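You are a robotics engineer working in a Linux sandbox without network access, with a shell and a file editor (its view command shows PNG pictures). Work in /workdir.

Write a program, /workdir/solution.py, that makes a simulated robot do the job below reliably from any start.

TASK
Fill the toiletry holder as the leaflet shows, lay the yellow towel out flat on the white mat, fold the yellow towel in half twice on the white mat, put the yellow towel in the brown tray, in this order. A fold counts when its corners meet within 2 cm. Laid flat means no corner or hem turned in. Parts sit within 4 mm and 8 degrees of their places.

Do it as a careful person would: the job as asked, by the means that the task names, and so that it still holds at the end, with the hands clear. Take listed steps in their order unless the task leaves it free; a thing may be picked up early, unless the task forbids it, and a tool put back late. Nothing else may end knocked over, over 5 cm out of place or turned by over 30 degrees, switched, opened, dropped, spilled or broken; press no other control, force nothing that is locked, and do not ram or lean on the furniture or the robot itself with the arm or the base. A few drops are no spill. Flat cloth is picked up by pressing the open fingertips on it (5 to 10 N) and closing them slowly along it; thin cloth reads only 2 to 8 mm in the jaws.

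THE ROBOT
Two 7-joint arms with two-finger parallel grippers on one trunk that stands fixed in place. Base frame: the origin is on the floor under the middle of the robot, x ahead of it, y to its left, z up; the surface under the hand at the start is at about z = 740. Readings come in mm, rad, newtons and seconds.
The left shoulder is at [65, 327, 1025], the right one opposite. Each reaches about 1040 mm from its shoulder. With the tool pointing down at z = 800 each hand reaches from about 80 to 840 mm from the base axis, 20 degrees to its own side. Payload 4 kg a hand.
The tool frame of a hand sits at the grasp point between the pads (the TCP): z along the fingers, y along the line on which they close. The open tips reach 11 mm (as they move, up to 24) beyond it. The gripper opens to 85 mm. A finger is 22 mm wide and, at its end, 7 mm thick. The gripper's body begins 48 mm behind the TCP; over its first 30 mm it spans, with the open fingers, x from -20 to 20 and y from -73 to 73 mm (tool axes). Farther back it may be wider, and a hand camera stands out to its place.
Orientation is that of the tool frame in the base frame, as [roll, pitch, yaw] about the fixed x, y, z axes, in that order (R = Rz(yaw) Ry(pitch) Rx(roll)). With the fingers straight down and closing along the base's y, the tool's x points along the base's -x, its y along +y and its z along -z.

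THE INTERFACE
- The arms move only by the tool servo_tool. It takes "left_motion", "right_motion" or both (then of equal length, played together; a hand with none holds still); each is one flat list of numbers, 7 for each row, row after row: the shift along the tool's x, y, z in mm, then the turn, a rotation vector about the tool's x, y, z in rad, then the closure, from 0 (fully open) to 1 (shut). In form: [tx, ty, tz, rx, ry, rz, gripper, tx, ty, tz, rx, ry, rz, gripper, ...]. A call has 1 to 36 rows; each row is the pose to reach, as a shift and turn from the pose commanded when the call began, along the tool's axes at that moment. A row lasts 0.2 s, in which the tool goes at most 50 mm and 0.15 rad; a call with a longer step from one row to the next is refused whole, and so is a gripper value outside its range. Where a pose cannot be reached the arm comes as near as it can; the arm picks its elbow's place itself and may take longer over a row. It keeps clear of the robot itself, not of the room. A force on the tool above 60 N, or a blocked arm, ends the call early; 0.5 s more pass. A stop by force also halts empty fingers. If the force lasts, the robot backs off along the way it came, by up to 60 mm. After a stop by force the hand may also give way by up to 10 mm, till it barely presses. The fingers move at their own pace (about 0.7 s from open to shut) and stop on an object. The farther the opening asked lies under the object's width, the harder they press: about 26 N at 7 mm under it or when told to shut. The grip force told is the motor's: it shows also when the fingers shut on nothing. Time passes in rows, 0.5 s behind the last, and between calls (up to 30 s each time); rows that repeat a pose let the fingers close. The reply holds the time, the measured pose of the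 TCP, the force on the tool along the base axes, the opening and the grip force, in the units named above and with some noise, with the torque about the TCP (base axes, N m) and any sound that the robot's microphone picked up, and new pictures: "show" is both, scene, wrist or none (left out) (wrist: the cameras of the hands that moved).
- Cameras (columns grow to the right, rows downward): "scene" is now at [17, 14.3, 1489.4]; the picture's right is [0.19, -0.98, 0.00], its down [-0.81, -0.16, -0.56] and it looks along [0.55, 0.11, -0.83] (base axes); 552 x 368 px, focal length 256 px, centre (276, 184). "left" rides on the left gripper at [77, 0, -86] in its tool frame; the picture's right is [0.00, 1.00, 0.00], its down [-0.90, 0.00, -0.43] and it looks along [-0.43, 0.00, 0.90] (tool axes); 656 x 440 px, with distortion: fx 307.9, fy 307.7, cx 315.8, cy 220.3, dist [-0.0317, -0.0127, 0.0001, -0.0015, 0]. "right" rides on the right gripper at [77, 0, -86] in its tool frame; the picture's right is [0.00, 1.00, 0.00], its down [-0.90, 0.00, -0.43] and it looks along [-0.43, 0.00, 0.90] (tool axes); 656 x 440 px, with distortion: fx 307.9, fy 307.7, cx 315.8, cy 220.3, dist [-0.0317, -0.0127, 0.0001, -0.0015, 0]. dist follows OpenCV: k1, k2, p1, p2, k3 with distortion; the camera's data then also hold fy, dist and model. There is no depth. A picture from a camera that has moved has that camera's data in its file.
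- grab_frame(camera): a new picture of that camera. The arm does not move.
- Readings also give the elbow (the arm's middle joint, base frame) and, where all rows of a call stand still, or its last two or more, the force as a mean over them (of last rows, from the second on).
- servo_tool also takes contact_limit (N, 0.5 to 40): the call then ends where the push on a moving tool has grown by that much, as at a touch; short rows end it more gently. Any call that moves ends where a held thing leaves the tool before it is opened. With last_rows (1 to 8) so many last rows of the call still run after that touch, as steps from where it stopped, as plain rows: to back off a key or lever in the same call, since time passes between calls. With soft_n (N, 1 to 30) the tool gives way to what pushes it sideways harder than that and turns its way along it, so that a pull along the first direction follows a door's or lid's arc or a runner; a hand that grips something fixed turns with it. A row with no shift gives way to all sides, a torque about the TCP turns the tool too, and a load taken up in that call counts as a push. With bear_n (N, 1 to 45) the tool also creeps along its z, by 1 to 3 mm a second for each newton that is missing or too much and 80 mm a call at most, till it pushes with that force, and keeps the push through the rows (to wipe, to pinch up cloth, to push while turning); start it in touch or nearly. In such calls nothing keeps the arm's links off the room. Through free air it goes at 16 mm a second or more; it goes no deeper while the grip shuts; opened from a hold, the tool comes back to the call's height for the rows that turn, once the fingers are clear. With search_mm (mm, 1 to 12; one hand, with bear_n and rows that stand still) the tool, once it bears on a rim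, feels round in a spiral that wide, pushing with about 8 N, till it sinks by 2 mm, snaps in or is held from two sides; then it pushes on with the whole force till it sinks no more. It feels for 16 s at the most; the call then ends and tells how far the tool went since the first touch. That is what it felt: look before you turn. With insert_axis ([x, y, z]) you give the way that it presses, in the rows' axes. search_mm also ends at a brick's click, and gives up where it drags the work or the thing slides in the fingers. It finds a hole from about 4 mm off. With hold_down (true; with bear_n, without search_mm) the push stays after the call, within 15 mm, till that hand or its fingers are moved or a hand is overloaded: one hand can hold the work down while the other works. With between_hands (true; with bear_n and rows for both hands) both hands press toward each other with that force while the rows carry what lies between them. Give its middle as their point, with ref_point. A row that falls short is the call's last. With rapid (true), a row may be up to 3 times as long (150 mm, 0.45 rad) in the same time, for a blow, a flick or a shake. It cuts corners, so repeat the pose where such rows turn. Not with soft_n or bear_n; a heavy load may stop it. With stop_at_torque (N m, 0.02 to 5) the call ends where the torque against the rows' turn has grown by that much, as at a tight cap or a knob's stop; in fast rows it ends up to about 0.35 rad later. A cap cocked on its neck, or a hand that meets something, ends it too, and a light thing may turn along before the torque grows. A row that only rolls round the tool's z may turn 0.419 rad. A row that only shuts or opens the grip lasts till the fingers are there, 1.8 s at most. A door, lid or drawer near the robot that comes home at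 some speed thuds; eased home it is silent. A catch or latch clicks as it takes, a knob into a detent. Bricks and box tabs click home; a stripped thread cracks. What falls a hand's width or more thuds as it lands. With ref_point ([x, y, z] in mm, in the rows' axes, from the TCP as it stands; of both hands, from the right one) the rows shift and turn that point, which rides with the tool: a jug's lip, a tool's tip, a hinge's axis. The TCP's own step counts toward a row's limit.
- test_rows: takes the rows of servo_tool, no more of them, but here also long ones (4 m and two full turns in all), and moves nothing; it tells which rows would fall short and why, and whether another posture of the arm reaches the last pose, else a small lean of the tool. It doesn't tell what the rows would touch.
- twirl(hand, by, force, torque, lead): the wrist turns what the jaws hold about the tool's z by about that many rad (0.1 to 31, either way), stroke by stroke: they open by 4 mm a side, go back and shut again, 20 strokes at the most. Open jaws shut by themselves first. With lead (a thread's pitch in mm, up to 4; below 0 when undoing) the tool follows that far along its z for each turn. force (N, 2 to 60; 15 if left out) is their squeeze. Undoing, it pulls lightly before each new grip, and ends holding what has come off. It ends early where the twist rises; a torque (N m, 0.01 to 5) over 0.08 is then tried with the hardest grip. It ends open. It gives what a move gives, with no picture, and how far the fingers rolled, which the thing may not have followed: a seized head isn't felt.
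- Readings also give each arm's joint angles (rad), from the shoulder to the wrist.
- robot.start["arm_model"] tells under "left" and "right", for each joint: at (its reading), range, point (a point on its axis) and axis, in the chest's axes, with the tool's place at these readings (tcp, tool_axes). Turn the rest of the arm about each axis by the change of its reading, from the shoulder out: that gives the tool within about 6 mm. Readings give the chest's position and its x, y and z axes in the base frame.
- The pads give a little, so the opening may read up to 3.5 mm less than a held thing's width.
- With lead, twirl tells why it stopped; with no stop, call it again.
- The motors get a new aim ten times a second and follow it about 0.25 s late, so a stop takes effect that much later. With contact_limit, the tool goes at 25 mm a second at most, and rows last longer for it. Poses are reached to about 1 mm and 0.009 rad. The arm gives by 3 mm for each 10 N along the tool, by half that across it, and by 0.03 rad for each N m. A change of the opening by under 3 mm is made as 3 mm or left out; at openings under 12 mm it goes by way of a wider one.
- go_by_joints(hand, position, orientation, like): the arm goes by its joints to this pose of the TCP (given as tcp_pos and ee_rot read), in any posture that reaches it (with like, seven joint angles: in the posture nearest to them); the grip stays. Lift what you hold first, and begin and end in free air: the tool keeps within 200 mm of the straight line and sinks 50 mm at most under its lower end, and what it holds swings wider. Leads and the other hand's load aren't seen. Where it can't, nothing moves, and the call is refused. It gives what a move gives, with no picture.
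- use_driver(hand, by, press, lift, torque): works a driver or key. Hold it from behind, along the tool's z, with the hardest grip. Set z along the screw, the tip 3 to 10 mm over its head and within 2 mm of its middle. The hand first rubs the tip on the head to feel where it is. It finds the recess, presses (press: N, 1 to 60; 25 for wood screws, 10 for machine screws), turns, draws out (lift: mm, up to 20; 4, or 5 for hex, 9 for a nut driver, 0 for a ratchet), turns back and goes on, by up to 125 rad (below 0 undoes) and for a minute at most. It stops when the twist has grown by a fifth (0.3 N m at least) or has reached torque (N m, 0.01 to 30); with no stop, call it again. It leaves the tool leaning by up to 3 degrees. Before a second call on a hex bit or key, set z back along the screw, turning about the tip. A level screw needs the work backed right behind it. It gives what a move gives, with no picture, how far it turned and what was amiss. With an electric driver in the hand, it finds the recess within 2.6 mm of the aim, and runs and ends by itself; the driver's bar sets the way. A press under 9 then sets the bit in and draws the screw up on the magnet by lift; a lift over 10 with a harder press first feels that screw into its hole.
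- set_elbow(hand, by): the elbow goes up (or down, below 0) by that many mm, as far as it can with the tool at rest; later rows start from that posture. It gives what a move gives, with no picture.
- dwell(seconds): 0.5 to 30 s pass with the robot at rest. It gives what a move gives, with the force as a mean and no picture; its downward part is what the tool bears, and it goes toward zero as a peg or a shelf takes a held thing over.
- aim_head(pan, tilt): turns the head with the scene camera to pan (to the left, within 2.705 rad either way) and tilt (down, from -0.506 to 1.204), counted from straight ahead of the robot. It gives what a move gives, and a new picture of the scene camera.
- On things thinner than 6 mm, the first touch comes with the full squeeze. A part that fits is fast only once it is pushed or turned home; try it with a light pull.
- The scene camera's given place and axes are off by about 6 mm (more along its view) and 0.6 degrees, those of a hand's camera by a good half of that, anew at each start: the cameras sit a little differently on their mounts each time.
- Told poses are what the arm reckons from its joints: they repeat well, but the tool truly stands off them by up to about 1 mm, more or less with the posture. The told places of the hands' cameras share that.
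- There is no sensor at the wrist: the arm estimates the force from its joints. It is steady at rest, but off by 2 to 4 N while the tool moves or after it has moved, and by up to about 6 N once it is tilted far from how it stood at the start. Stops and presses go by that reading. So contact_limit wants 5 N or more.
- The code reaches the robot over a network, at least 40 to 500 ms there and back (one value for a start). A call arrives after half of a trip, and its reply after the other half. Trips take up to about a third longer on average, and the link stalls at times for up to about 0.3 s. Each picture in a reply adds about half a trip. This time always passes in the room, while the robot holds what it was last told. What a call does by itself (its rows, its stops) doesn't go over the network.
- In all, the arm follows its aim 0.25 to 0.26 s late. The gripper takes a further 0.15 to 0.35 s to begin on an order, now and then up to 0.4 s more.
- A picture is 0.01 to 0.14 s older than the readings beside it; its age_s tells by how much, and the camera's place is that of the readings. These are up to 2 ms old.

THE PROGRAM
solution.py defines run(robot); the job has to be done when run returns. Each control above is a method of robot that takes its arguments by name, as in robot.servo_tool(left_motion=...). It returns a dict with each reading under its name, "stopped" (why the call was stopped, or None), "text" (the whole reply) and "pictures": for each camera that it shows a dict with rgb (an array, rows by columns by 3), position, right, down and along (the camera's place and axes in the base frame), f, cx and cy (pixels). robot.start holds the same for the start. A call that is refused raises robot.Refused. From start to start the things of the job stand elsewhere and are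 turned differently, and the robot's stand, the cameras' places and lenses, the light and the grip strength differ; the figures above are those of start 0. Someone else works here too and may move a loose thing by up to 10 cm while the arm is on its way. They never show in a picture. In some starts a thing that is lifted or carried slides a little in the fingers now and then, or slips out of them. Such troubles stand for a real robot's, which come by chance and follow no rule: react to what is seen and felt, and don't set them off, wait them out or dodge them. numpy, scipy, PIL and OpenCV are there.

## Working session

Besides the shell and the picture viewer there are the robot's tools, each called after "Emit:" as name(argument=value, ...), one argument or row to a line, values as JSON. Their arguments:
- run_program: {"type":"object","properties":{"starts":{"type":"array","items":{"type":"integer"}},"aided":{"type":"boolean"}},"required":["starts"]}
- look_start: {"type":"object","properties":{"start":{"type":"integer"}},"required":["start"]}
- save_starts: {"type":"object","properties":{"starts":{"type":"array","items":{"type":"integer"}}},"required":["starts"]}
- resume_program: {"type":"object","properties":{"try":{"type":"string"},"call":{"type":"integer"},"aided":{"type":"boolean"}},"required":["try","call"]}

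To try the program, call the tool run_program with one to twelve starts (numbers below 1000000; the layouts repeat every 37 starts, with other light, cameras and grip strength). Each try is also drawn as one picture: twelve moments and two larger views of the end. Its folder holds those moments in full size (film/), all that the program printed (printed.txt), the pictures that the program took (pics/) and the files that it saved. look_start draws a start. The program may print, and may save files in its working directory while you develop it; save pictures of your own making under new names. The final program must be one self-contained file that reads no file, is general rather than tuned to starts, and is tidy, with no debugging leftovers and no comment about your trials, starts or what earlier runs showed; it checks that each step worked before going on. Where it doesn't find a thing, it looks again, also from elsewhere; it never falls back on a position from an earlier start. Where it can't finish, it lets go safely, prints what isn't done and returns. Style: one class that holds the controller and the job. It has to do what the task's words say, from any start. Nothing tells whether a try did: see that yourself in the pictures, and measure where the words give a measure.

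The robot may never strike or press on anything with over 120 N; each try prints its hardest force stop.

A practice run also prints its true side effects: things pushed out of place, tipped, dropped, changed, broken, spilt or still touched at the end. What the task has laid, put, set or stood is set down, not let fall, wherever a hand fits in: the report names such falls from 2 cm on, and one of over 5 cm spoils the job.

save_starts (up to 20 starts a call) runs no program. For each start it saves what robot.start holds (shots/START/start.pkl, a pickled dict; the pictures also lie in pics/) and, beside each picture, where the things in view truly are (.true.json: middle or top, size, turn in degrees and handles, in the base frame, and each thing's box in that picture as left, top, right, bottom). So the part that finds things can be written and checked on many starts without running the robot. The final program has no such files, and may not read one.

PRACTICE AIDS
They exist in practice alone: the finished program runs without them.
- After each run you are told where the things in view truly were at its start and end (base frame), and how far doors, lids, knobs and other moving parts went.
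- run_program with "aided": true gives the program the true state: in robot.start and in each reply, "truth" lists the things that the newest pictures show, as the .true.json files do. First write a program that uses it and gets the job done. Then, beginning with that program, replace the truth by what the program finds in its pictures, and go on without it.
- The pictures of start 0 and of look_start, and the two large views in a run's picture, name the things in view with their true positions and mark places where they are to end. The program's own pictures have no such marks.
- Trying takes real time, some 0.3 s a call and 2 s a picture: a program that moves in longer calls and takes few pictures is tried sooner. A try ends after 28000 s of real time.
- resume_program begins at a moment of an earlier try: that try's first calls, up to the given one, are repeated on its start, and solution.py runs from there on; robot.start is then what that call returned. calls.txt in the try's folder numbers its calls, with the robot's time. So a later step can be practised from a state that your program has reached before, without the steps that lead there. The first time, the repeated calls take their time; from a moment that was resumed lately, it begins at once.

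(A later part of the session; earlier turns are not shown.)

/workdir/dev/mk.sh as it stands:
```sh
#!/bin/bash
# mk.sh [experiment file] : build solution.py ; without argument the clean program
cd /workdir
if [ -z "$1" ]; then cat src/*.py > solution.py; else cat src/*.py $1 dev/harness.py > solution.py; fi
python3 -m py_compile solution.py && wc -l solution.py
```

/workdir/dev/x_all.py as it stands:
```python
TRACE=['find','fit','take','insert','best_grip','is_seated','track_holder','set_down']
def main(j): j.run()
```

```bash
cd /workdir && dev/mk.sh dev/x_all.py && cat dev/base.py dev/e1.py dev/e2.py dev/e3.py dev/e4.py
```

```text
839 solution.py
import numpy as np, cv2, time, pickle
from scipy.spatial.transform import Rotation as Rot
np.set_printoptions(precision=2,suppress=True,linewidth=160)
def down(yaw=0.0, tilt=(0,0)):
    """tool x (camera side) at azimuth yaw (deg); fingers lean toward the horizontal vector tilt (deg)"""
    R=Rot.from_euler('z',np.radians(yaw)).as_matrix()@np.diag([1.,-1,-1])
    t=np.radians(np.array(tilt,float))
    return Rot.from_rotvec([t[1],-t[0],0]).as_matrix()@R
def tip(w): return 24-57.15*(1-np.sqrt(1-((w/2-5)/57.15)**2))
def clos(w): return float(np.clip(1-w/85.3,0,1))
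class B:
    def __init__(s,robot):
        s.r=robot; s.st=dict(robot.start); s.n=0
        s.g={h:(1.0 if s.st[h+'_grip_force']>5 else clos(s.st[h+'_gripper_width'])) for h in('left','right')}
    def upd(s,rep):
        s.st.update(rep); return rep
    def pose(s,h):
        return np.array(s.st[h+'_tcp_pos'],float),Rot.from_euler('xyz',s.st[h+'_ee_rot']).as_matrix()
    def log(s,tag,hs,rep,t0):
        s.n+=1
        print(s.n,tag,' | '.join(f"{h[0]} p{s.st[h+'_tcp_pos']} q{np.round(s.st[h+'_joint angles'],1).tolist()} F{s.st[h+'_ft_force']} w{s.st[h+'_gripper_width']} gf{s.st[h+'_grip_force']}" for h in hs),rep['stopped'],rep.get('clock'),round(time.time()-t0,1))
        known=('clock','left_','right_','left joints','right joints','chest','head','truth')
        for l in rep['text'].split('\n'):
            if not l.startswith(known): print('    >',l[:300])
    def rows(s,T,**kw):
        """T: hand -> list of (p,R,g), one a row"""
        for h,L in T.items():
            p,R=s.pose(h); rows=[]
            for (q,Q,g) in L:
                rows+=list(R.T@(np.array(q,float)-p))+list(Rot.from_matrix(R.T@Q).as_rotvec())+[g]
            s.g[h]=L[-1][2]
            kw[h+'_motion']=[float(x) for x in rows]
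        t0=time.time(); rep=s.upd(s.r.servo_tool(**kw)); s.log('rows',T,rep,t0); return rep
    def path(s,left=None,right=None,step=40,turn=0.14,hold=1,**kw):
        W={h:t for h,t in (('left',left),('right',right)) if t is not None}
        cur={h:s.pose(h)+(s.g[h],) for h in W}; T={h:[] for h in W}
        for k in range(len(next(iter(W.values())))):
            n=1;D={}
            for h in W:
                t=W[h][k]; p,R,g=cur[h]
                q=np.array(t[0],float); Q=t[1] if len(t)>1 and t[1] is not None else R; G=t[2] if len(t)>2 else g
                w=Rot.from_matrix(R.T@Q).as_rotvec(); D[h]=(q,w,G,Q)
                n=max(n,int(np.ceil(max(np.linalg.norm(q-p)/step,np.linalg.norm(w)/turn))))
            for h in W:
                p,R,g=cur[h]; q,w,G,Q=D[h]
                T[h]+=[(p+(q-p)*i/n,R@Rot.from_rotvec(w*i/n).as_matrix(),g+(G-g)*i/n) for i in range(1,n+1)]
                cur[h]=(q,Q,G)
        for h in W: T[h]+=[T[h][-1]]*hold
        N=len(next(iter(T.values())))
        for i in range(0,N,36):
            rep=s.rows({h:T[h][i:i+36] for h in T},**kw)
            if rep['stopped'] or 'out of reach' in rep['text']: break
        return rep
    def go(s,left=None,right=None,**kw):
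        return s.path([left] if left is not None else None,[right] if right is not None else None,**kw)
    def pic(s,c):
        t0=time.time(); rep=s.upd(s.r.grab_frame(camera=c)); s.n+=1; s.truth(); return rep['pictures'][c]
    def truth(s):
        for t in s.things():
            if t['name']=='yellow towel': print(s.n,'   TOWEL',t['centre'],t['own_corners'],t['lies_open'],t['top_z'])
    def things(s):
        t=s.st.get('truth',[])
        return t['things'] if isinstance(t,dict) else t
    def thing(s,n): return [t for t in s.things() if t['name']==n][0]
    def joints(s,h,p,R,like):
        t0=time.time(); rep=s.upd(s.r.go_by_joints(hand=h,position=[float(x) for x in p],orientation=[float(x) for x in Rot.from_matrix(R).as_euler('xyz')],like=like)); s.log('joints',[h],rep,t0)
    def pinch(s,h,w0,n=10,force=7):
        p,R=s.pose(h)
        return s.rows({h:[(p,R,clos(w0))]*3+[(p,R,clos(w0*(1-i/n))) for i in range(1,n+1)]+[(p,R,1.0)]*2},bear_n=force)
def at(tipxyz,R,g=None,ext=24):
    p=np.array(tipxyz,float)-ext*R[:,2]
    return (p,R) if g is None else (p,R,g)
def unit(v): v=np.array(v,float); return v/np.linalg.norm(v)
def pinch2(b,hs,w0,n=5,force=7,**kw):
    T={}
    ws=np.linspace(w0,13,int((w0-13)/3.6)+1)[1:]
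    for h in hs:
        p,R=b.pose(h)
        T[h]=[(p,R,clos(w0))]*3+[(p+[0,0,0.3*((i+1)%2)],R,clos(w)) for i,w in enumerate(ws)]+[(p,R,1.0)]*2
    return b.rows(T,bear_n=force,**kw)
SH={'left':np.array([60,330,1025.]),'right':np.array([60,-330,1025.])}
def slack(h,tcp,R):
    w=tcp-309.5*R[:,2]-SH[h]; d=np.linalg.norm(w)
    if d>=734 or d<110: return 700-d if d>400 else d-275
    a=np.arccos((d*d+314.4**2-420.8**2)/(2*d*314.4)); e=np.arcsin(w[2]/d)-a
    f=np.r_[unit(w[:2])*np.cos(e),np.sin(e)]
    return min(700-d,d-275,(108-np.degrees(np.arccos(f@R[:,2])))*3)
def fit(h,tipxyz,yaw,tilt=(0,0),g=None):
    rad=unit((np.array(tipxyz)-SH[h])[:2])
    for k in sorted(range(-40,61),key=abs):
        t=at(tipxyz,down(yaw,np.array(tilt)+k*rad),g)
        if slack(h,t[0],t[1])>=0: return t
    raise RuntimeError('reach')
def both(x,z,t,g=None,half=129,yc=150,a=-90,ext=24):
    e=np.array([np.cos(np.radians(a)),np.sin(np.radians(a))])*half
    return dict(left=fit('left',[x-e[0],yc-e[1],z],a,(t,0),g),right=fit('right',[x+e[0],yc+e[1],z],a,(t,0),g))
def seq(b,W,**kw): return b.path(left=[w['left'] for w in W],right=[w['right'] for w in W],**kw)
def corners(b):
    return np.array(b.thing('yellow towel')['own_corners'])[:,:2]
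def w2(x,y,z,t,g=None,a=0,half=55,ap=10):
    v=np.array([-np.sin(np.radians(a)),np.cos(np.radians(a))]); u=np.array([v[1],-v[0]]); c=np.array([x,y])
    return dict(left=at([*(c+half*v),z],down(a+90,-ap*v+t*u),g),right=at([*(c-half*v),z],down(a-90,ap*v+t*u),g))
def rel(b):
    T=b.thing('yellow towel'); C=np.array(T['own_corners'])[:,:2]
    print('   spread',np.round([np.linalg.norm(C[i]-C[j]) for i in range(4) for j in range(i)]))
def fold1(b,W,on,of,drag):
    b.pic('scene')
    C=corners(b)
    N=(C[0]+C[1])/2; F=(C[2]+C[3])/2; u=unit(F-N); a=np.degrees(np.arctan2(u[1],u[0])); v=np.array([-u[1],u[0]])
    N=N+18*u+on*v; F=F-14*u+of*v; L=np.linalg.norm(F-N)
    b.path(left=[at([*F,800],down(a,15*u),clos(W)),at([*F,746],down(a,15*u))],right=[at([*N,800],down(a,15*u),clos(W)),at([*N,746],down(a,15*u))],hold=0)
    pinch2(b,['left','right'],W,n=int(W/4.5),force=10)
    b.pic('scene'); g=(corners(b)-C)@v
    print('## near A,B',-g[0].round(),g[1].round(),'far D,C',-g[3].round(),g[2].round())
    def w(y,z,t,g=None,xc=530): return dict(left=at([xc+L/2,y,z],down(0,(15,t)),g),right=at([xc-L/2,y,z],down(0,(15,t)),g))
    y0=40
    seq(b,[w(148,900,0),w(y0+135+drag,895,0)],step=30,hold=2)
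    b.pic('scene')
    seq(b,[w(y0+125+drag,865,0),w(y0+100,845,5),w(y0+65,810,15),w(y0+25,770,25),w(y0,754,30)],step=20,hold=0)
    seq(b,[w(y0,754,30,clos(24)),w(y0,754,30,clos(24)),w(y0-25,762,30,clos(24)),w(y0-35,800,15,clos(40)),w(y0-10,870,0,clos(40))],hold=0)
    b.go(left=([560,300,950],down(90)),right=([560,100,920],down(-90)))
    b.pic('right')
def fold2(b,W,off,drag,half=52,ov=73,ap=13):
    C=corners(b)
    N=(C[0]+C[1])/2; F=(C[2]+C[3])/2; u=unit(F-N); a=np.degrees(np.arctan2(u[1],u[0])); v=np.array([-u[1],u[0]])
    M=(N+F)/2-ov*v+off*u
    seq(b,[w2(*M,830,0,clos(W),a,half,ap),w2(*M,744,0,clos(W),a,half,ap)],hold=0)
    pinch2(b,['left','right'],W,n=16,force=10)
    b.pic('scene'); g=(corners(b)-C)@u
    print('## A,D',g[0].round(),-g[3].round(),'B,C',g[1].round(),-g[2].round())
    x0=460; y=M[1]
    w=lambda x,z,t,g=None:w2(x,y,z,t,g,0,half,ap)
    seq(b,[w(M[0],890,0),w(x0+125+drag,890,0)],step=30,hold=2)
    b.pic('scene')
    seq(b,[w(x0+115+drag,860,0),w(x0+90,840,5),w(x0+60,810,15),w(x0+25,775,25),w(x0,760,30)],step=20,hold=0)
    seq(b,[w(x0,760,30,clos(40))]*2+[w(x0-30,770,25,clos(40)),w(x0-30,810,15,clos(50)),w(x0-10,880,0,clos(50))],hold=0)
    b.go(left=([500,400,1000],down(90)),right=([530,M[1]+40,900],down(-90)))
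    b.pic('right'); rel(b)
def perp(v): return np.array([-v[1],v[0]])
def az(v): return np.degrees(np.arctan2(v[1],v[0]))
def zig(b,H,d,W,tgt,low,zt,lean,yaw,ins=26,peak=5):
    """H: hand->held corner xy + side inset vector; d: unit from held hem inward; tgt: hem centre goal; low(): hand->lower corner"""
    a=az(d)
    def pose(h,p,z,g=None,t=0,dd=None):
        dd=d if dd is None else dd
        return fit(h,[*p,z],az(dd)+yaw[h],lean[h]+t*dd,g)
    P={h:c+s+ins*d for h,(c,s) in H.items()}
    b.path(**{h:[pose(h,P[h],810,clos(W)),pose(h,P[h],zt-1)] for h in H},hold=0)
    C=corners(b)
    pinch2(b,['left','right'],W,n=int(W/4.5),force=9)
    b.pic('scene'); print('## gather',((corners(b)-C)@d).round())
    M=(P['left']+P['right'])/2; off={h:P[h]-M for h in H}
    def go(L,c,**kw): return b.path(**{h:[pose(h,c[h]+s*d,z,*r) for s,z,*r in L] for h in H},**kw)
    Lc=290-ins-W*0.3
    c={h:tgt+off[h] for h in H}
    go([(40,850),(60,950),(20,760+Lc),(-35,760+Lc)],c,step=30,hold=3)
    b.pic('scene')
    go([(-10,725+Lc),(35,700+Lc),(110,745+Lc-115)],c,step=20,hold=1)
    b.pic('scene'); b.pic('right')
    c={h:low(h)+H[h][1] for h in H}
    top=Lc-145
    zz=zt+(zt-742)
    go([(145+peak,zz+top+2),(105,zz+top-35),(ins+25,zz+25),(ins+W/2-14,zz+12),(ins+W/2-3,zz)],c,step=15,hold=0)
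    b.pic('scene')
    n=8
    b.rows({h:[pose(h,c[h]+(ins+W/2-3)*d,zz,1.0)]*2+[pose(h,c[h]+(ins+W/2-3-(W+4)/2*i/n)*d,zz,clos(8+(W-2)*i/n)) for i in range(n+1)] for h in H},bear_n=5)
    b.pic('scene')
    go([(ins-5,790),(ins,900)],c,hold=0)
    b.pic('right'); rel(b)
def zig1(b):
    b.pic('scene'); C=corners(b)
    u=unit(C[2]-C[1]); d=perp(u); X=np.array([15.,0])
    b.go(left=([420,100,860],down(0,X)),right=([660,20,860],down(0,X)))
    zig(b,dict(left=(C[1],18*u),right=(C[2],-9*u)),d,40,np.array([530,0.]),lambda h:corners(b)[0 if h=='left' else 3],746,dict(left=X,right=X),dict(left=-90,right=-90))
def zig2(b,W=60,ins=38):
    b.pic('scene'); C=corners(b)
    d=unit(C[2]+C[3]-C[0]-C[1]); v=perp(d); N=(C[0]+C[1])/2
    b.go(left=([440,200,900],down(90)),right=([440,-50,900],down(-90)))
    zig(b,dict(left=(N+143*v,-14*v),right=(N,14*v)),d,W,np.array([420,50.]),lambda h:(corners(b)[2]+corners(b)[3])/2+(143*v if h=='left' else 0),749,dict(left=-12*v,right=12*v),dict(left=90,right=-90),ins=ins,peak=8)
def gather(b,hs,w0,w1,force):
    T={}
    ws=np.linspace(w0,max(w1,13),int((w0-max(w1,13))/3.6)+1)[1:]
    for h in hs:
        p,R=b.pose(h)
        T[h]=[(p,R,clos(w0))]*3+[(p+[0,0,0.3*((i+1)%2)],R,clos(w)) for i,w in enumerate(ws)]+[(p+[0,0,0.3*(i%2)],R,clos(w1)) for i in range(3)]
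    return b.rows(T,bear_n=force)
def fold2(b,W,w1,off,drag,lean,half=52,ov=73,ap=13,force=10):
    b.pic('scene')
    C=corners(b)
    N=(C[0]+C[1])/2; F=(C[2]+C[3])/2; u=unit(F-N); a=np.degrees(np.arctan2(u[1],u[0])); v=np.array([-u[1],u[0]])
    M=(N+F)/2-ov*v+off*u
    seq(b,[w2(*M,830,0,clos(W),a,half,ap),w2(*M,744,0,clos(W),a,half,ap)],hold=1)
    gather(b,['left','right'],W,w1,force)
    b.pic('scene'); g=(corners(b)-C)@u
    print('## A,D',g[0].round(),-g[3].round(),'B,C',g[1].round(),-g[2].round())
    x0=490; y=M[1]
    w=lambda x,z,t,g=None:w2(x,y,z,t,g,0,half,ap)
    seq(b,[w(M[0],890,0)],step=30,hold=2)
    b.pic('scene')
    seq(b,[w(x0+125+drag,880,lean)],step=30,hold=2)
    b.pic('scene')
    seq(b,[w(x0+115+drag,850,lean),w(x0+90,830,lean),w(x0+60,805,lean*.6+12),w(x0+25,775,35),w(x0,760,30)],step=20,hold=0)
    seq(b,[w(x0,760,30,clos(40))]*2+[w(x0-30,770,25,clos(40)),w(x0-30,810,15,clos(50)),w(x0-10,880,0,clos(50))],hold=0)
    b.go(left=([500,400,1000],down(90)),right=([560,M[1]+60,900],down(-90)))
    b.pic('right'); rel(b)
def perp(v): return np.array([-v[1],v[0]])
def az(v): return np.degrees(np.arctan2(v[1],v[0]))
def valley(b,W,out,lean,w1=0):
    b.pic('scene'); C=corners(b)
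    d=unit(C[2]+C[3]-C[0]-C[1]); v=perp(d); a=az(d); N=(C[0]+C[1])/2-72*v
    w=lambda s,z,t,g=None:w2(*(N+s*d),z,t,g,a,54,12)
    s0=W/2-out
    seq(b,[w(s0,800,lean,clos(W)),w(s0,748,lean)],hold=1)
    gather(b,['left','right'],W,w1,7)
    b.pic('scene'); b.pic('left')
    seq(b,[w(s0+5,775,lean),w(80,820,5),w(150,868,0)],step=20,hold=1)
    b.pic('scene'); b.pic('left')
    D=corners(b); L=((D[2]+D[3])/2-N)@d
    seq(b,[w(220,825,0),w(L-35,780,-5),w(L-25,765,-10)],step=20,hold=1)
    b.pic('scene'); b.pic('left')
    seq(b,[w(L-25,765,-10,clos(50))]*3+[w(L-25,800,-10),w(L-25,840,0)],hold=1)
    b.pic('left'); rel(b)
```

Emit:
run_program(
  starts=[1,2,3,6,10,16,27,29],
  aided=true,
)

```text
start 1: the program ran to its end; ended at 232 s after 112 calls; force stops 0; side effects: none; picture: runs/029_start1/film.png
truly, at the start (base frame, mm): toiletry holder middle [518.0, 423.0, 754.0], turned -90.0 degrees; orange hair wash bottle middle [627.0, 405.0, 783.0], turned 125.0 degrees; green hair balm bottle middle [794.0, 452.0, 783.0], turned -11.0 degrees; blue shower gel bottle middle [730.0, 315.0, 783.0], turned -57.0 degrees; purple hand cream bottle middle [641.0, 342.0, 783.0], turned -34.0 degrees; red bath foam bottle middle [729.0, 477.0, 783.0], turned 102.0 degrees; pink soap bar middle [794.0, 344.0, 762.0], turned -143.0 degrees; yellow towel middle [531.0, -301.0, 752.0], its own corners [[444.0, -203.0, 743.0], [535.0, -474.0, 745.0], [610.0, -386.0, 743.0], [531.0, -134.0, 761.0]], 46% lying open; white mat top [630.0, 100.0, 742.0], turned -90.0 degrees; brown tray top [768.0, -243.0, 745.0], turned -92.0 degrees; brown tray middle [768.0, -243.0, 752.0], turned -92.0 degrees
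truly, at the end (base frame, mm): toiletry holder middle [516.0, 435.0, 754.0], turned -91.0 degrees; orange hair wash bottle middle [546.0, 489.0, 791.0], turned 115.0 degrees; green hair balm bottle middle [544.0, 435.0, 791.0], turned -2.0 degrees; blue shower gel bottle middle [542.0, 381.0, 791.0], turned -49.0 degrees; purple hand cream bottle middle [489.0, 490.0, 791.0], turned -26.0 degrees; red bath foam bottle middle [487.0, 435.0, 791.0], turned 110.0 degrees; pink soap bar middle [487.0, 382.0, 770.0], turned -91.0 degrees; yellow towel middle [531.0, -301.0, 752.0], its own corners [[444.0, -203.0, 743.0], [535.0, -474.0, 745.0], [610.0, -386.0, 743.0], [531.0, -134.0, 761.0]], 46% lying open; white mat top [630.0, 100.0, 742.0], turned -90.0 degrees; brown tray top [768.0, -243.0, 745.0], turned -92.0 degrees

start 2: the program ran to its end; ended at 458 s after 241 calls; force stops 8, the hardest at 78 N; side effects: none; picture: runs/029_start2/film.png
truly, at the start (base frame, mm): toiletry holder middle [404.0, 402.0, 754.0], turned -101.0 degrees; orange hair wash bottle middle [669.0, 343.0, 783.0], turned 16.0 degrees; green hair balm bottle middle [597.0, 391.0, 783.0], turned 157.0 degrees; blue shower gel bottle middle [451.0, 589.0, 783.0], turned 10.0 degrees; purple hand cream bottle middle [576.0, 561.0, 783.0], turned -25.0 degrees; red bath foam bottle middle [680.0, 470.0, 783.0], turned -89.0 degrees; pink soap bar middle [505.0, 535.0, 762.0], turned 165.0 degrees; yellow towel middle [424.0, -325.0, 752.0], its own corners [[338.0, -226.0, 743.0], [426.0, -498.0, 745.0], [502.0, -411.0, 743.0], [425.0, -158.0, 761.0]], 46% lying open; white mat top [530.0, 100.0, 742.0], turned -90.0 degrees; brown tray top [691.0,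 -243.0, 745.0], turned -59.0 degrees; toiletry leaflet middle [881.0, 290.0, 873.0], turned -104.0 degrees
truly, at the end (base frame, mm): toiletry holder middle [408.0, 411.0, 754.0], turned -101.0 degrees; orange hair wash bottle middle [445.0, 458.0, 791.0], turned 22.0 degrees; green hair balm bottle middle [435.0, 406.0, 791.0], turned 157.0 degrees; blue shower gel bottle middle [425.0, 353.0, 791.0], turned 10.0 degrees; purple hand cream bottle middle [527.0, 104.0, 785.0], turned 21.0 degrees; red bath foam bottle middle [680.0, 470.0, 783.0], turned -89.0 degrees; pink soap bar middle [505.0, 535.0, 762.0], turned 165.0 degrees; yellow towel middle [424.0, -325.0, 752.0], its own corners [[338.0, -226.0, 743.0], [426.0, -498.0, 745.0], [502.0, -411.0, 743.0], [425.0, -158.0, 761.0]], 46% lying open; white mat top [530.0, 100.0, 742.0], turned -90.0 degrees; brown tray top [691.0, -243.0, 745.0], turned -59.0 degrees
Trying again: a move ended early: stopped in row 14 (left hand): the force on the tool passed its limit at 74 N (the readings are from after the stop); the commanded pose is now the measured one.
Trying again: a move ended early: stopped in row 13 (left hand): the force on the tool passed its limit at 77 N (the readings are from after the stop); the commanded pose is now the measured one.
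Trying again: a move ended early: stopped in row 14 (left hand): the force on the tool passed its limit at 72 N (the readings are from after the stop); the commanded pose is now the measured one.
Trying again: a move ended early: stopped in row 13 (left hand): the force on the tool passed its limit at 67 N (the readings are from after the stop); the commanded pose is now the measured one.
Trying again: a move ended early: stopped in row 13 (left hand): the force on the tool passed its limit at 76 N (the readings are from after the stop); the commanded pose is now the measured one.
Trying again: a move ended early: stopped in row 14 (left hand): the force on the tool passed its limit at 78 N (the readings are from after the stop); the commanded pose is now the measured one.
Trying again: a move ended early: stopped in row 13 (left hand): the force on the tool passed its limit at 76 N (the readings are from after the stop); the commanded pose is now the measured one.
Trying again: a move ended early: stopped in row 14 (left hand): the force on the tool passed its limit at 75 N (the readings are from after the stop); the commanded pose is now the measured one.
Setback(f"the {name} could not be put into the holder")
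<run_path>.Setback: the purple could not be put into the holder

start 3: the program ran to its end; ended at 334 s after 155 calls; force stops 0; side effects: none; picture: runs/029_start3/film.png
truly, at the start (base frame, mm): toiletry holder middle [474.0, 494.0, 754.0], turned -98.0 degrees; orange hair wash bottle middle [597.0, 435.0, 783.0], turned -172.0 degrees; green hair balm bottle middle [742.0, 511.0, 783.0], turned -84.0 degrees; blue shower gel bottle middle [530.0, 363.0, 783.0], turned 20.0 degrees; purple hand cream bottle middle [642.0, 490.0, 783.0], turned -91.0 degrees; red bath foam bottle middle [439.0, 359.0, 783.0], turned -142.0 degrees; pink soap bar middle [731.0, 381.0, 762.0], turned 117.0 degrees; yellow towel middle [494.0, -249.0, 752.0], its own corners [[413.0, -146.0, 743.0], [487.0, -422.0, 745.0], [568.0, -339.0, 743.0], [504.0, -82.0, 761.0]], 46% lying open; white mat top [580.0, 150.0, 742.0], turned -90.0 degrees; brown tray top [697.0, -180.0, 745.0], turned -93.0 degrees; brown tray middle [697.0, -180.0, 752.0], turned -93.0 degrees
truly, at the end (base frame, mm): toiletry holder middle [467.0, 519.0, 754.0], turned -97.0 degrees; orange hair wash bottle middle [503.0, 570.0, 791.0], turned -168.0 degrees; green hair balm bottle middle [495.0, 515.0, 791.0], turned -80.0 degrees; blue shower gel bottle middle [488.0, 462.0, 791.0], turned 23.0 degrees; purple hand cream bottle middle [447.0, 575.0, 791.0], turned -84.0 degrees; red bath foam bottle middle [439.0, 523.0, 791.0], turned -139.0 degrees; pink soap bar middle [432.0, 469.0, 770.0], turned 83.0 degrees; yellow towel middle [494.0, -249.0, 752.0], its own corners [[413.0, -146.0, 743.0], [487.0, -422.0, 745.0], [568.0, -339.0, 743.0], [504.0, -82.0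, 761.0]], 46% lying open; white mat top [580.0, 150.0, 742.0], turned -90.0 degrees; brown tray top [697.0, -180.0, 745.0], turned -93.0 degrees
Trying again: the purple does not go in.

start 6: the program ran to its end; ended at 268 s after 129 calls; force stops 0; side effects: none; picture: runs/029_start6/film.png
truly, at the start (base frame, mm): toiletry holder middle [611.0, 237.0, 756.0], turned 3.0 degrees; orange hair wash bottle middle [699.0, 360.0, 783.0], turned 160.0 degrees; green hair balm bottle middle [746.0, 241.0, 783.0], turned -79.0 degrees; blue shower gel bottle middle [489.0, 368.0, 783.0], turned 160.0 degrees; purple hand cream bottle middle [780.0, 343.0, 783.0], turned 81.0 degrees; red bath foam bottle middle [651.0, 437.0, 783.0], turned -149.0 degrees; pink soap bar middle [581.0, 429.0, 762.0], turned -167.0 degrees; yellow towel middle [532.0, -364.0, 752.0], its own corners [[448.0, -263.0, 743.0], [530.0, -537.0, 745.0], [608.0, -452.0, 743.0], [537.0, -197.0, 761.0]], 46% lying open; white mat top [630.0, 50.0, 742.0], turned -90.0 degrees; brown tray top [826.0, -282.0, 745.0], turned -105.0 degrees
truly, at the end (base frame, mm): toiletry holder middle [613.0, 240.0, 756.0], turned 3.0 degrees; orange hair wash bottle middle [559.0, 265.0, 792.0], turned 164.0 degrees; green hair balm bottle middle [612.0, 269.0, 792.0], turned -76.0 degrees; blue shower gel bottle middle [666.0, 272.0, 792.0], turned 164.0 degrees; purple hand cream bottle middle [561.0, 209.0, 793.0], turned 85.0 degrees; red bath foam bottle middle [615.0, 213.0, 793.0], turned -144.0 degrees; pink soap bar middle [669.0, 215.0, 773.0], turned -176.0 degrees; yellow towel middle [532.0, -364.0, 752.0], its own corners [[448.0, -263.0, 743.0], [530.0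, -537.0, 745.0], [608.0, -452.0, 743.0], [537.0, -197.0, 761.0]], 46% lying open; white mat top [630.0, 50.0, 742.0], turned -90.0 degrees; brown tray top [826.0, -282.0, 745.0], turned -105.0 degrees; toiletry leaflet middle [983.0, 149.0, 873.0], turned -71.0 degrees

start 10: the program ran to its end; ended at 212 s after 139 calls; force stops 0; side effects: none; picture: runs/029_start10/film.png
truly, at the start (base frame, mm): toiletry holder middle [517.0, 342.0, 756.0], turned -84.0 degrees; orange hair wash bottle middle [669.0, 465.0, 783.0], turned 67.0 degrees; green hair balm bottle middle [456.0, 495.0, 783.0], turned 157.0 degrees; blue shower gel bottle middle [400.0, 411.0, 783.0], turned 111.0 degrees; purple hand cream bottle middle [680.0, 375.0, 783.0], turned -26.0 degrees; red bath foam bottle middle [575.0, 493.0, 783.0], turned -80.0 degrees; pink soap bar middle [592.0, 570.0, 762.0], turned 114.0 degrees; yellow towel middle [427.0, -203.0, 752.0], its own corners [[346.0, -100.0, 743.0], [421.0, -376.0, 745.0], [501.0, -293.0, 743.0], [436.0, -36.0, 761.0]], 46% lying open; white mat top [530.0, 150.0, 742.0], turned -90.0 degrees; brown tray top [661.0, -197.0, 745.0], turned -79.0 degrees; brown tray middle [661.0, -197.0, 752.0], turned -79.0 degrees
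truly, at the end (base frame, mm): toiletry holder middle [517.0, 341.0, 756.0], turned -85.0 degrees; orange hair wash bottle middle [540.0, 397.0, 792.0], turned 58.0 degrees; green hair balm bottle middle [545.0, 344.0, 793.0], turned 149.0 degrees; blue shower gel bottle middle [400.0, 411.0, 783.0], turned 111.0 degrees; purple hand cream bottle middle [680.0, 375.0, 783.0], turned -26.0 degrees; red bath foam bottle middle [575.0, 493.0, 783.0], turned -80.0 degrees; pink soap bar middle [592.0, 570.0, 762.0], turned 114.0 degrees; yellow towel middle [427.0, -203.0, 752.0], its own corners [[346.0, -100.0, 743.0], [421.0, -376.0, 745.0], [501.0, -293.0, 743.0], [436.0, -36.0, 761.0]], 46% lying open; white mat top [530.0, 150.0, 742.0], turned -90.0 degrees; brown tray top [661.0, -197.0, 745.0], turned -79.0 degrees; toiletry leaflet middle [904.0, 279.0, 873.0], turned -92.0 degrees
Trying again: the orange has moved.
Trying again: the orange has moved.
Trying again: the green has moved.
Trying again: the green has moved.
Trying again: the blue has moved.
Trying again: the blue has moved.
Trying again: the blue has moved.
Trying again: the blue has moved.
Trying again: the blue has moved.
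Trying again: the blue has moved.
Trying again: the blue has moved.
Trying again: the blue has moved.
e Setback(f"the {name} could not be put into the holder")
<run_path>.Setback: the blue could not be put into the holder

start 16: the program ran to its end; ended at 216 s after 107 calls; force stops 0; side effects: none; picture: runs/029_start16/film.png
truly, at the start (base frame, mm): toiletry holder middle [432.0, 344.0, 756.0], turned -166.0 degrees; orange hair wash bottle middle [659.0, 574.0, 783.0], turned -124.0 degrees; green hair balm bottle middle [413.0, 599.0, 783.0], turned -9.0 degrees; blue shower gel bottle middle [384.0, 468.0, 783.0], turned -172.0 degrees; purple hand cream bottle middle [610.0, 407.0, 783.0], turned 112.0 degrees; red bath foam bottle middle [732.0, 464.0, 783.0], turned 97.0 degrees; pink soap bar middle [609.0, 470.0, 762.0], turned -19.0 degrees; yellow towel middle [436.0, -259.0, 752.0], its own corners [[349.0, -161.0, 743.0], [440.0, -432.0, 745.0], [515.0, -344.0, 743.0], [435.0, -92.0, 761.0]], 46% lying open; white mat top [530.0, 150.0, 742.0], turned -90.0 degrees; brown tray top [675.0, -171.0, 745.0], turned -95.0 degrees
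truly, at the end (base frame, mm): toiletry holder middle [436.0, 356.0, 755.0], turned -162.0 degrees; orange hair wash bottle middle [496.0, 346.0, 793.0], turned -128.0 degrees; green hair balm bottle middle [444.0, 330.0, 793.0], turned -14.0 degrees; blue shower gel bottle middle [393.0, 314.0, 793.0], turned -175.0 degrees; purple hand cream bottle middle [478.0, 400.0, 792.0], turned 106.0 degrees; red bath foam bottle middle [427.0, 382.0, 792.0], turned 115.0 degrees; pink soap bar middle [377.0, 367.0, 772.0], turned 18.0 degrees; yellow towel middle [436.0, -259.0, 752.0], its own corners [[349.0, -161.0, 743.0], [440.0, -432.0, 745.0], [515.0, -344.0, 743.0], [435.0, -92.0, 761.0]], 46% lying open; white mat top [530.0, 150.0, 742.0], turned -90.0 degrees; brown tray top [675.0, -171.0, 745.0], turned -95.0 degrees

start 27: the program ran to its end; ended at 227 s after 112 calls; force stops 0; side effects: none; picture: runs/029_start27/film.png
truly, at the start (base frame, mm): toiletry holder middle [548.0, 262.0, 755.0], turned -68.0 degrees; orange hair wash bottle middle [706.0, 337.0, 783.0], turned 126.0 degrees; green hair balm bottle middle [728.0, 277.0, 783.0], turned -109.0 degrees; blue shower gel bottle middle [505.0, 415.0, 783.0], turned 109.0 degrees; purple hand cream bottle middle [899.0, 357.0, 783.0], turned 114.0 degrees; red bath foam bottle middle [678.0, 412.0, 783.0], turned 3.0 degrees; pink soap bar middle [721.0, 523.0, 762.0], turned -42.0 degrees; yellow towel middle [529.0, -331.0, 752.0], its own corners [[453.0, -225.0, 743.0], [515.0, -504.0, 745.0], [599.0, -424.0, 743.0], [546.0, -165.0, 761.0]], 45% lying open; white mat top [630.0, 50.0, 742.0], turned -90.0 degrees; brown tray top [763.0, -282.0, 745.0], turned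 -77.0 degrees; brown tray middle [763.0, -282.0, 752.0], turned -77.0 degrees
truly, at the end (base frame, mm): toiletry holder middle [549.0, 273.0, 755.0], turned -65.0 degrees; orange hair wash bottle middle [552.0, 334.0, 792.0], turned 138.0 degrees; green hair balm bottle middle [575.0, 285.0, 792.0], turned -113.0 degrees; blue shower gel bottle middle [598.0, 236.0, 793.0], turned 104.0 degrees; red bath foam bottle middle [678.0, 412.0, 783.0], turned 3.0 degrees; pink soap bar middle [721.0, 523.0, 762.0], turned -42.0 degrees; yellow towel middle [529.0, -331.0, 752.0], its own corners [[453.0, -225.0, 743.0], [515.0, -504.0, 745.0], [599.0, -424.0, 743.0], [546.0, -165.0, 761.0]], 45% lying open; white mat top [630.0, 50.0, 742.0], turned -90.0 degrees; brown tray top [763.0, -282.0, 745.0], turned -77.0 degrees
Trying again: a move ended early: stopped in row 4 (left hand): the held thing left the tool; the commanded pose is now the measured one.
Trying again: the hand cannot get at the purple.
Trying again: the hand cannot get at the purple.
Trying again: the hand cannot get at the purple.
Trying again: the hand cannot get at the purple.
Trying again: the hand cannot get at the purple.
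Trying again: the hand cannot get at the purple.
Trying again: the hand cannot get at the purple.
Setback(f"the {name} could not be put into the holder")
<run_path>.Setback: the purple could not be put into the holder

start 29: the program ran to its end; ended at 344 s after 147 calls; force stops 0; side effects: none; picture: runs/029_start29/film.png
truly, at the start (base frame, mm): toiletry holder middle [527.0, 329.0, 754.0], turned -99.0 degrees; orange hair wash bottle middle [676.0, 490.0, 783.0], turned 156.0 degrees; green hair balm bottle middle [679.0, 303.0, 783.0], turned -16.0 degrees; blue shower gel bottle middle [805.0, 347.0, 783.0], turned 97.0 degrees; purple hand cream bottle middle [680.0, 404.0, 783.0], turned -157.0 degrees; red bath foam bottle middle [719.0, 221.0, 783.0], turned 24.0 degrees; pink soap bar middle [833.0, 223.0, 762.0], turned 126.0 degrees; yellow towel middle [539.0, -413.0, 752.0], its own corners [[457.0, -311.0, 743.0], [535.0, -586.0, 745.0], [614.0, -502.0, 743.0], [546.0, -246.0, 761.0]], 46% lying open; white mat top [630.0, 0.0, 742.0], turned -90.0 degrees; brown tray top [769.0, -344.0, 745.0], turned -92.0 degrees; brown tray middle [769.0, -344.0, 752.0], turned -92.0 degrees
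truly, at the end (base frame, mm): toiletry holder middle [522.0, 344.0, 754.0], turned -98.0 degrees; orange hair wash bottle middle [557.0, 393.0, 791.0], turned 157.0 degrees; green hair balm bottle middle [549.0, 340.0, 791.0], turned -12.0 degrees; blue shower gel bottle middle [543.0, 287.0, 791.0], turned 99.0 degrees; purple hand cream bottle middle [618.0, -88.0, 758.0], turned 100.0 degrees; red bath foam bottle middle [719.0, 221.0, 783.0], turned 24.0 degrees; pink soap bar middle [833.0, 223.0, 762.0], turned 126.0 degrees; yellow towel middle [539.0, -413.0, 752.0], its own corners [[457.0, -311.0, 743.0], [535.0, -586.0, 745.0], [614.0, -502.0, 743.0], [546.0, -246.0, 761.0]], 46% lying open; white mat top [630.0, 0.0, 742.0], turned -90.0 degrees; brown tray top [769.0, -344.0, 745.0], turned -92.0 degrees
Trying again: the purple does not go in.
Trying again: the purple has moved.
Trying again: the purple has moved.
Trying again: the purple has moved.
Trying again: the purple has moved.
Trying again: the purple has moved.
Trying again: the purple has moved.
Trying again: the purple has moved.
Setback(f"the {name} could not be put into the holder")
<run_path>.Setback: the purple could not be put into the holder
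```

```bash
cd /workdir && grep -n -B22 -A3 "TRUE toiletry holder" runs/029_start1/log.txt | cut -c1-260 | head -90
```

```text
97-      TRUE green hair balm bottle [795.0, 451.0, 783.0] -11.0 1
98-  . take [green] -> None
99-33 servo  l n10 p[536.5, 419.8, 947.0] F[1.8, -1.8, -0.8] w24.0 g28.6  74.3 91
100-      TRUE green hair balm bottle [545.0, 423.0, 896.0] -2.0 1
101-34 grab_ {'camera': 'left'}   None 92
102-  . fit [[<left 34>], green, {[544.3 422.1 896.4] yaw 10.2 tilt 0.2 }, [0.40, 0.40, 0.40, 0.20, 0.20, 0.20], [4, 2.50], [[ 0.9  0.3  0.3] [ 0.3 -1.   0.1] [ 0.3  0.  -0.9]]] -> {[544.5 421.6 896.4] yaw 10.2 tilt 0.2 support 0.61}
103-  . fit [[<left 34>], green, {[544.3 422.1 896.4] yaw 10.2 tilt 0.2 }, [4, 0.40, 4, 0.20, 6, 0.20], [24, 14, 7, 4, 2.50], [[ 0.9  0.3  0.3] [ 0.3 -1.   0.1] [ 0.3  0.  -0.9]]] -> {[543.2 421.2 895.7] yaw 10.2 tilt 2.4 support 0.62}
104-  . fit [[<left 34>], holder, {[518.  421.8 754.4] yaw -89.8 tilt 0.2 score 0.82 support 0.61}, [5, 5, 0.10, 0.05, 0.05, 3], [5, 3, 2.50]] -> {[517.5 421.7 753.7] yaw -89.7 tilt 0.2 score 0.82 support 0.61}
105-  . track_holder [<left 34>] -> True
106-35 servo  l n4 p[538.1, 419.0, 877.4] F[-0.5, -2.0, -0.4] w24.0 g29.0  76.2 95
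107-      TRUE green hair balm bottle [547.0, 423.0, 827.0] -2.0 1
108-36 grab_ {'camera': 'left'}   None 96
109-  . fit [[<left 36>], green, {[546.3 421.3 826.9] yaw 10.2 tilt 0.4 }, [0.40, 0.40, 0.40, 0.20, 0.20, 0.20], [4, 2.50], [[ 0.9  0.3  0.3] [ 0.3 -1.   0.1] [ 0.3  0.  -0.9]]] -> {[546.6 420.6 826.8] yaw 10.2 tilt 0.4 support 0.47}
110-  . fit [[<left 36>], green, {[546.3 421.3 826.9] yaw 10.2 tilt 0.4 }, [4, 0.40, 4, 0.20, 6, 0.20], [24, 14, 7, 4, 2.50], [[ 0.9  0.3  0.3] [ 0.3 -1.   0.1] [ 0.3  0.  -0.9]]] -> {[545.4 420.3 825.1] yaw 10.2 tilt 1.5 support 0.65}
111-  . fit [[<left 36>], holder, {[517.5 421.7 753.7] yaw -89.7 tilt 0.2 score 0.82 support 0.61}, [5, 5, 0.10, 0.05, 0.05, 3], [5, 3, 2.50]] -> {[517.3 421.7 754.4] yaw -89.7 tilt 0.2 score 0.82 support 0.62}
112-  . track_holder [<left 36>] -> True
113-37 servo {'contact_limit': 8} l n5 p[536.7, 421.2, 868.5] F[0.6, -1.4, -1.2] w24.0 g28.9  78.3 98
114-      TRUE green hair balm bottle [547.0, 425.0, 818.0] -2.0 2
115-38 servo {'contact_limit': 6} l n15 p[537.0, 420.6, 860.4] F[-0.4, -0.8, -0.2] w24.0 g28.6 row 6 (left hand): touch 80.1 101
116-      TRUE green hair balm bottle [547.0, 425.0, 810.0] -2.0 2
117-39 servo {'bear_n': 8, 'search_mm': 6, 'insert_axis': [-0.3707261558880316, -0.0018041115004138902, 0.928740471026312]} l n3 p[536.1, 426.9, 840.9] F[-3.4, -2.9, 7.0] w24.0 g28.5  98.4 133
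118-    > the left tool went since the first touch: [-2.2, 6.2, -0.5]
119:      TRUE toiletry holder [516.0, 429.0, 754.0] -90.0 0
120-      TRUE orange hair wash bottle [545.0, 483.0, 791.0] 116.0 0
121-      TRUE green hair balm bottle [545.0, 430.0, 791.0] -1.0 1
122-40 servo  l n3 p[536.1, 426.6, 841.0] F[-0.8, -0.7, -1.4] w35.5 g0.1  100.8 136
--
142-47 servo {'contact_limit': 8} l n10 p[721.0, 313.2, 834.2] F[-0.7, -1.0, 0.8] w42.8 g0.0  110.0 148
143-48 servo  l n3 p[721.0, 313.3, 834.3] F[-0.7, -0.8, 0.9] w23.6 g28.9  111.8 150
144-      TRUE blue shower gel bottle [730.0, 314.0, 783.0] -57.0 1
145-  . take [blue] -> None
146-49 servo  l n9 p[534.9, 373.5, 946.8] F[0.4, -1.6, -1.1] w23.6 g28.2  114.1 156
147-      TRUE blue shower gel bottle [543.0, 376.0, 896.0] -48.0 1
148-50 grab_ {'camera': 'left'}   None 157
149-      TRUE blue shower gel bottle [544.0, 376.0, 896.0] -48.0 1
150-  . fit [[<left 50>], blue, {[542.9 374.3 896. ] yaw 9.9 tilt 0.4 }, [0.40, 0.40, 0.40, 0.20, 0.20, 0.20], [4, 2.50], [[ 0.9  0.1  0.3] [ 0.1 -1.   0. ] [ 0.3  0.  -0.9]]] -> {[542.4 373.6 895.8] yaw 9.9 tilt 0.4 support 0.47}
151-  . fit [[<left 50>], blue, {[542.9 374.3 896. ] yaw 9.9 tilt 0.4 }, [4, 0.40, 4, 0.20, 6, 0.20], [24, 14, 7, 4, 2.50], [[ 0.9  0.1  0.3] [ 0.1 -1.   0. ] [ 0.3  0.  -0.9]]] -> {[541.3 373.5 894.5] yaw 9.9 tilt 1.4 support 0.53}
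152-  . fit [[<left 50>], holder, {[515.7 427.1 754.1] yaw -90.0 tilt 0.2 score 0.82 support 0.61}, [5, 5, 0.10, 0.05, 0.05, 3], [5, 3, 2.50]] -> {[515.9 427.5 754.1] yaw -89.9 tilt 0.2 score 0.82 support 0.62}
153-  . track_holder [<left 50>] -> True
154-51 servo  l n4 p[535.9, 372.4, 877.9] F[0.6, -0.9, -0.4] w23.6 g28.9  116.0 160
155-      TRUE blue shower gel bottle [545.0, 374.0, 827.0] -48.0 1
156-52 grab_ {'camera': 'left'}   None 161
157-  . fit [[<left 52>], blue, {[544.4 373.3 827.1] yaw 9.8 tilt 0.6 }, [0.40, 0.40, 0.40, 0.20, 0.20, 0.20], [4, 2.50], [[ 0.9  0.1  0.3] [ 0.1 -1.   0. ] [ 0.4  0.  -0.9]]] -> {[543.7 372.5 826.9] yaw 9.8 tilt 0.5 support 0.57}
158-  . fit [[<left 52>], blue, {[544.4 373.3 827.1] yaw 9.8 tilt 0.6 }, [4, 0.40, 4, 0.20, 6, 0.20], [24, 14, 7, 4, 2.50], [[ 0.9  0.1  0.3] [ 0.1 -1.   0. ] [ 0.4  0.  -0.9]]] -> {[543.  372.5 826.4] yaw 9.8 tilt 0.8 support 0.61}
159-  . fit [[<left 52>], holder, {[515.9 427.5 754.1] yaw -89.9 tilt 0.2 score 0.82 support 0.62}, [5, 5, 0.10, 0.05, 0.05, 3], [5, 3, 2.50]] -> {[515.5 427.8 754.1] yaw -90.0 tilt 0.2 score 0.82 support 0.57}
160-  . track_holder [<left 52>] -> True
161-53 servo {'contact_limit': 8} l n5 p[535.0, 372.9, 867.3] F[-0.8, 0.4, 1.2] w23.6 g28.9  118.2 164
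162-      TRUE blue shower gel bottle [544.0, 375.0, 816.0] -47.0 1
163-54 servo {'contact_limit': 6} l n15 p[535.5, 373.3, 842.6] F[-0.3, -1.1, 1.8] w23.6 g28.5 row 13 (left hand): the force on the tool changed by as muc 121.4 170
164:      TRUE toiletry holder [516.0, 430.0, 754.0] -90.0 0
165-      TRUE orange hair wash bottle [544.0, 484.0, 791.0] 115.0 0
166-      TRUE green hair balm bottle [544.0, 430.0, 791.0] -1.0 0
167-      TRUE blue shower gel bottle [544.0, 375.0, 791.0] -48.0 1
--
206-      TRUE purple hand cream bottle [486.0, 487.0, 826.0] -27.0 6
207-69 grab_ {'camera': 'left'}   None 205
208-      TRUE purple hand cream bottle [485.0, 487.0, 826.0] -27.0 6
209-  . fit [[<left 69>], purple, {[486.1 481.5 824.7] yaw 9.1 tilt 0.4 support 0.82}, [0.40, 0.40, 0.40, 0.20, 0.20, 0.20], [4, 2.50], [[-0.1  1.  -0. ] [ 1.   0.1  0.1] [ 0.1 -0.  -1. ]]] -> {[486.  481.5 824.7] yaw 9.1 tilt 0.5 support 0.85}
210-  . fit [[<left 69>], purple, {[486.1 481.5 824.7] yaw 9.1 tilt 0.4 support 0.82}, [4, 0.40, 4, 0.20, 6, 0.20], [24, 14, 7, 4, 2.50], [[-0.1  1.  -0. ] [ 1.   0.1  0.1] [ 0.1 -0.  -1. ]]] -> {[486.1 480.5 824.1] yaw 9.1 tilt 1.2 support 0.86}
211-  . fit [[<left 69>], holder, {[514.7 427.5 750.7] yaw -90.5 tilt 0.0 score 0.59 support 0.80}, [5, 5, 0.10, 0.05, 0.05, 3], [5, 3, 2.50]] -> {[515.6 427.3 754.6] yaw -90.5 tilt 0.0 score 0.59 support 0.36}
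212-  . fit [[<left 69>], holder, {[515.6 433.3 754. ] yaw -92.0 tilt 0.0 score 0.35}] -> {[515.6 427.2 754.4] yaw -90.5 tilt 0.0 score 0.35 support 0.34}
213-  . find [<left 69>, holder, [514.7 427.5 750.7], 220] -> None
214-70 servo  l n8 p[559.5, 459.8, 1113.9] F[-0.5, -2.0, -0.7] w23.6 g29.4  148.3 211
215-      TRUE purple hand cream bottle [559.0, 461.0, 1063.0] -34.0 0
216-71 grab_ {'camera': 'left'}   None 212
217-  . fit [[<left 71>], holder, {[515.4 426.8 754. ] yaw -92.0 tilt 0.0 score 0.59}] -> {[515.3 427.7 753.9] yaw -90.4 tilt 0.0 score 0.59 support 0.77}
218-  . find [<left 71>, holder] -> {[515.3 427.7 753.9] yaw -90.4 tilt 0.0 score 0.59 support 0.77}
219-  . track_holder [<left 69>] -> True
220-72 servo {'contact_limit': 8} l n36 p[519.8, 472.2, 977.4] F[0.0, -1.5, -1.6] w23.6 g28.1  157.6 227
221-      TRUE purple hand cream bottle [519.0, 476.0, 927.0] -30.0 3
222-73 servo {'contact_limit': 8} l n31 p[487.8, 481.2, 867.2] F[-0.7, -1.0, -0.3] w23.6 g28.6  164.4 236
223-      TRUE purple hand cream bottle [487.0, 487.0, 817.0] -27.0 6
224-74 servo {'contact_limit': 6} l n15 p[488.0, 481.2, 860.7] F[-2.6, -1.3, -0.7] w23.6 g28.9 row 6 (left hand): touch 166.1 239
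225-      TRUE purple hand cream bottle [487.0, 487.0, 810.0] -27.0 6
226-75 servo {'bear_n': 8, 'search_mm': 6, 'insert_axis': [-0.09892453572643924, -0.0014990897611714884, 0.9950938091261528]} l n3 p[491.0, 479.4, 842.5] F[0.2, 0.9, 0.5] w23.6 g28.4 row 3 (left hand): it sank and bears again, or is held from 177.9 258
227-    > the left tool went since the first touch: [2.7, -1.6, -18.0]
228:      TRUE toiletry holder [516.0, 435.0, 754.0] -91.0 0
229-      TRUE orange hair wash bottle [546.0, 489.0, 791.0] 114.0 0
230-      TRUE green hair balm bottle [544.0, 435.0, 791.0] -2.0 0
231-      TRUE blue shower gel bottle [542.0, 381.0, 791.0] -49.0 0
```

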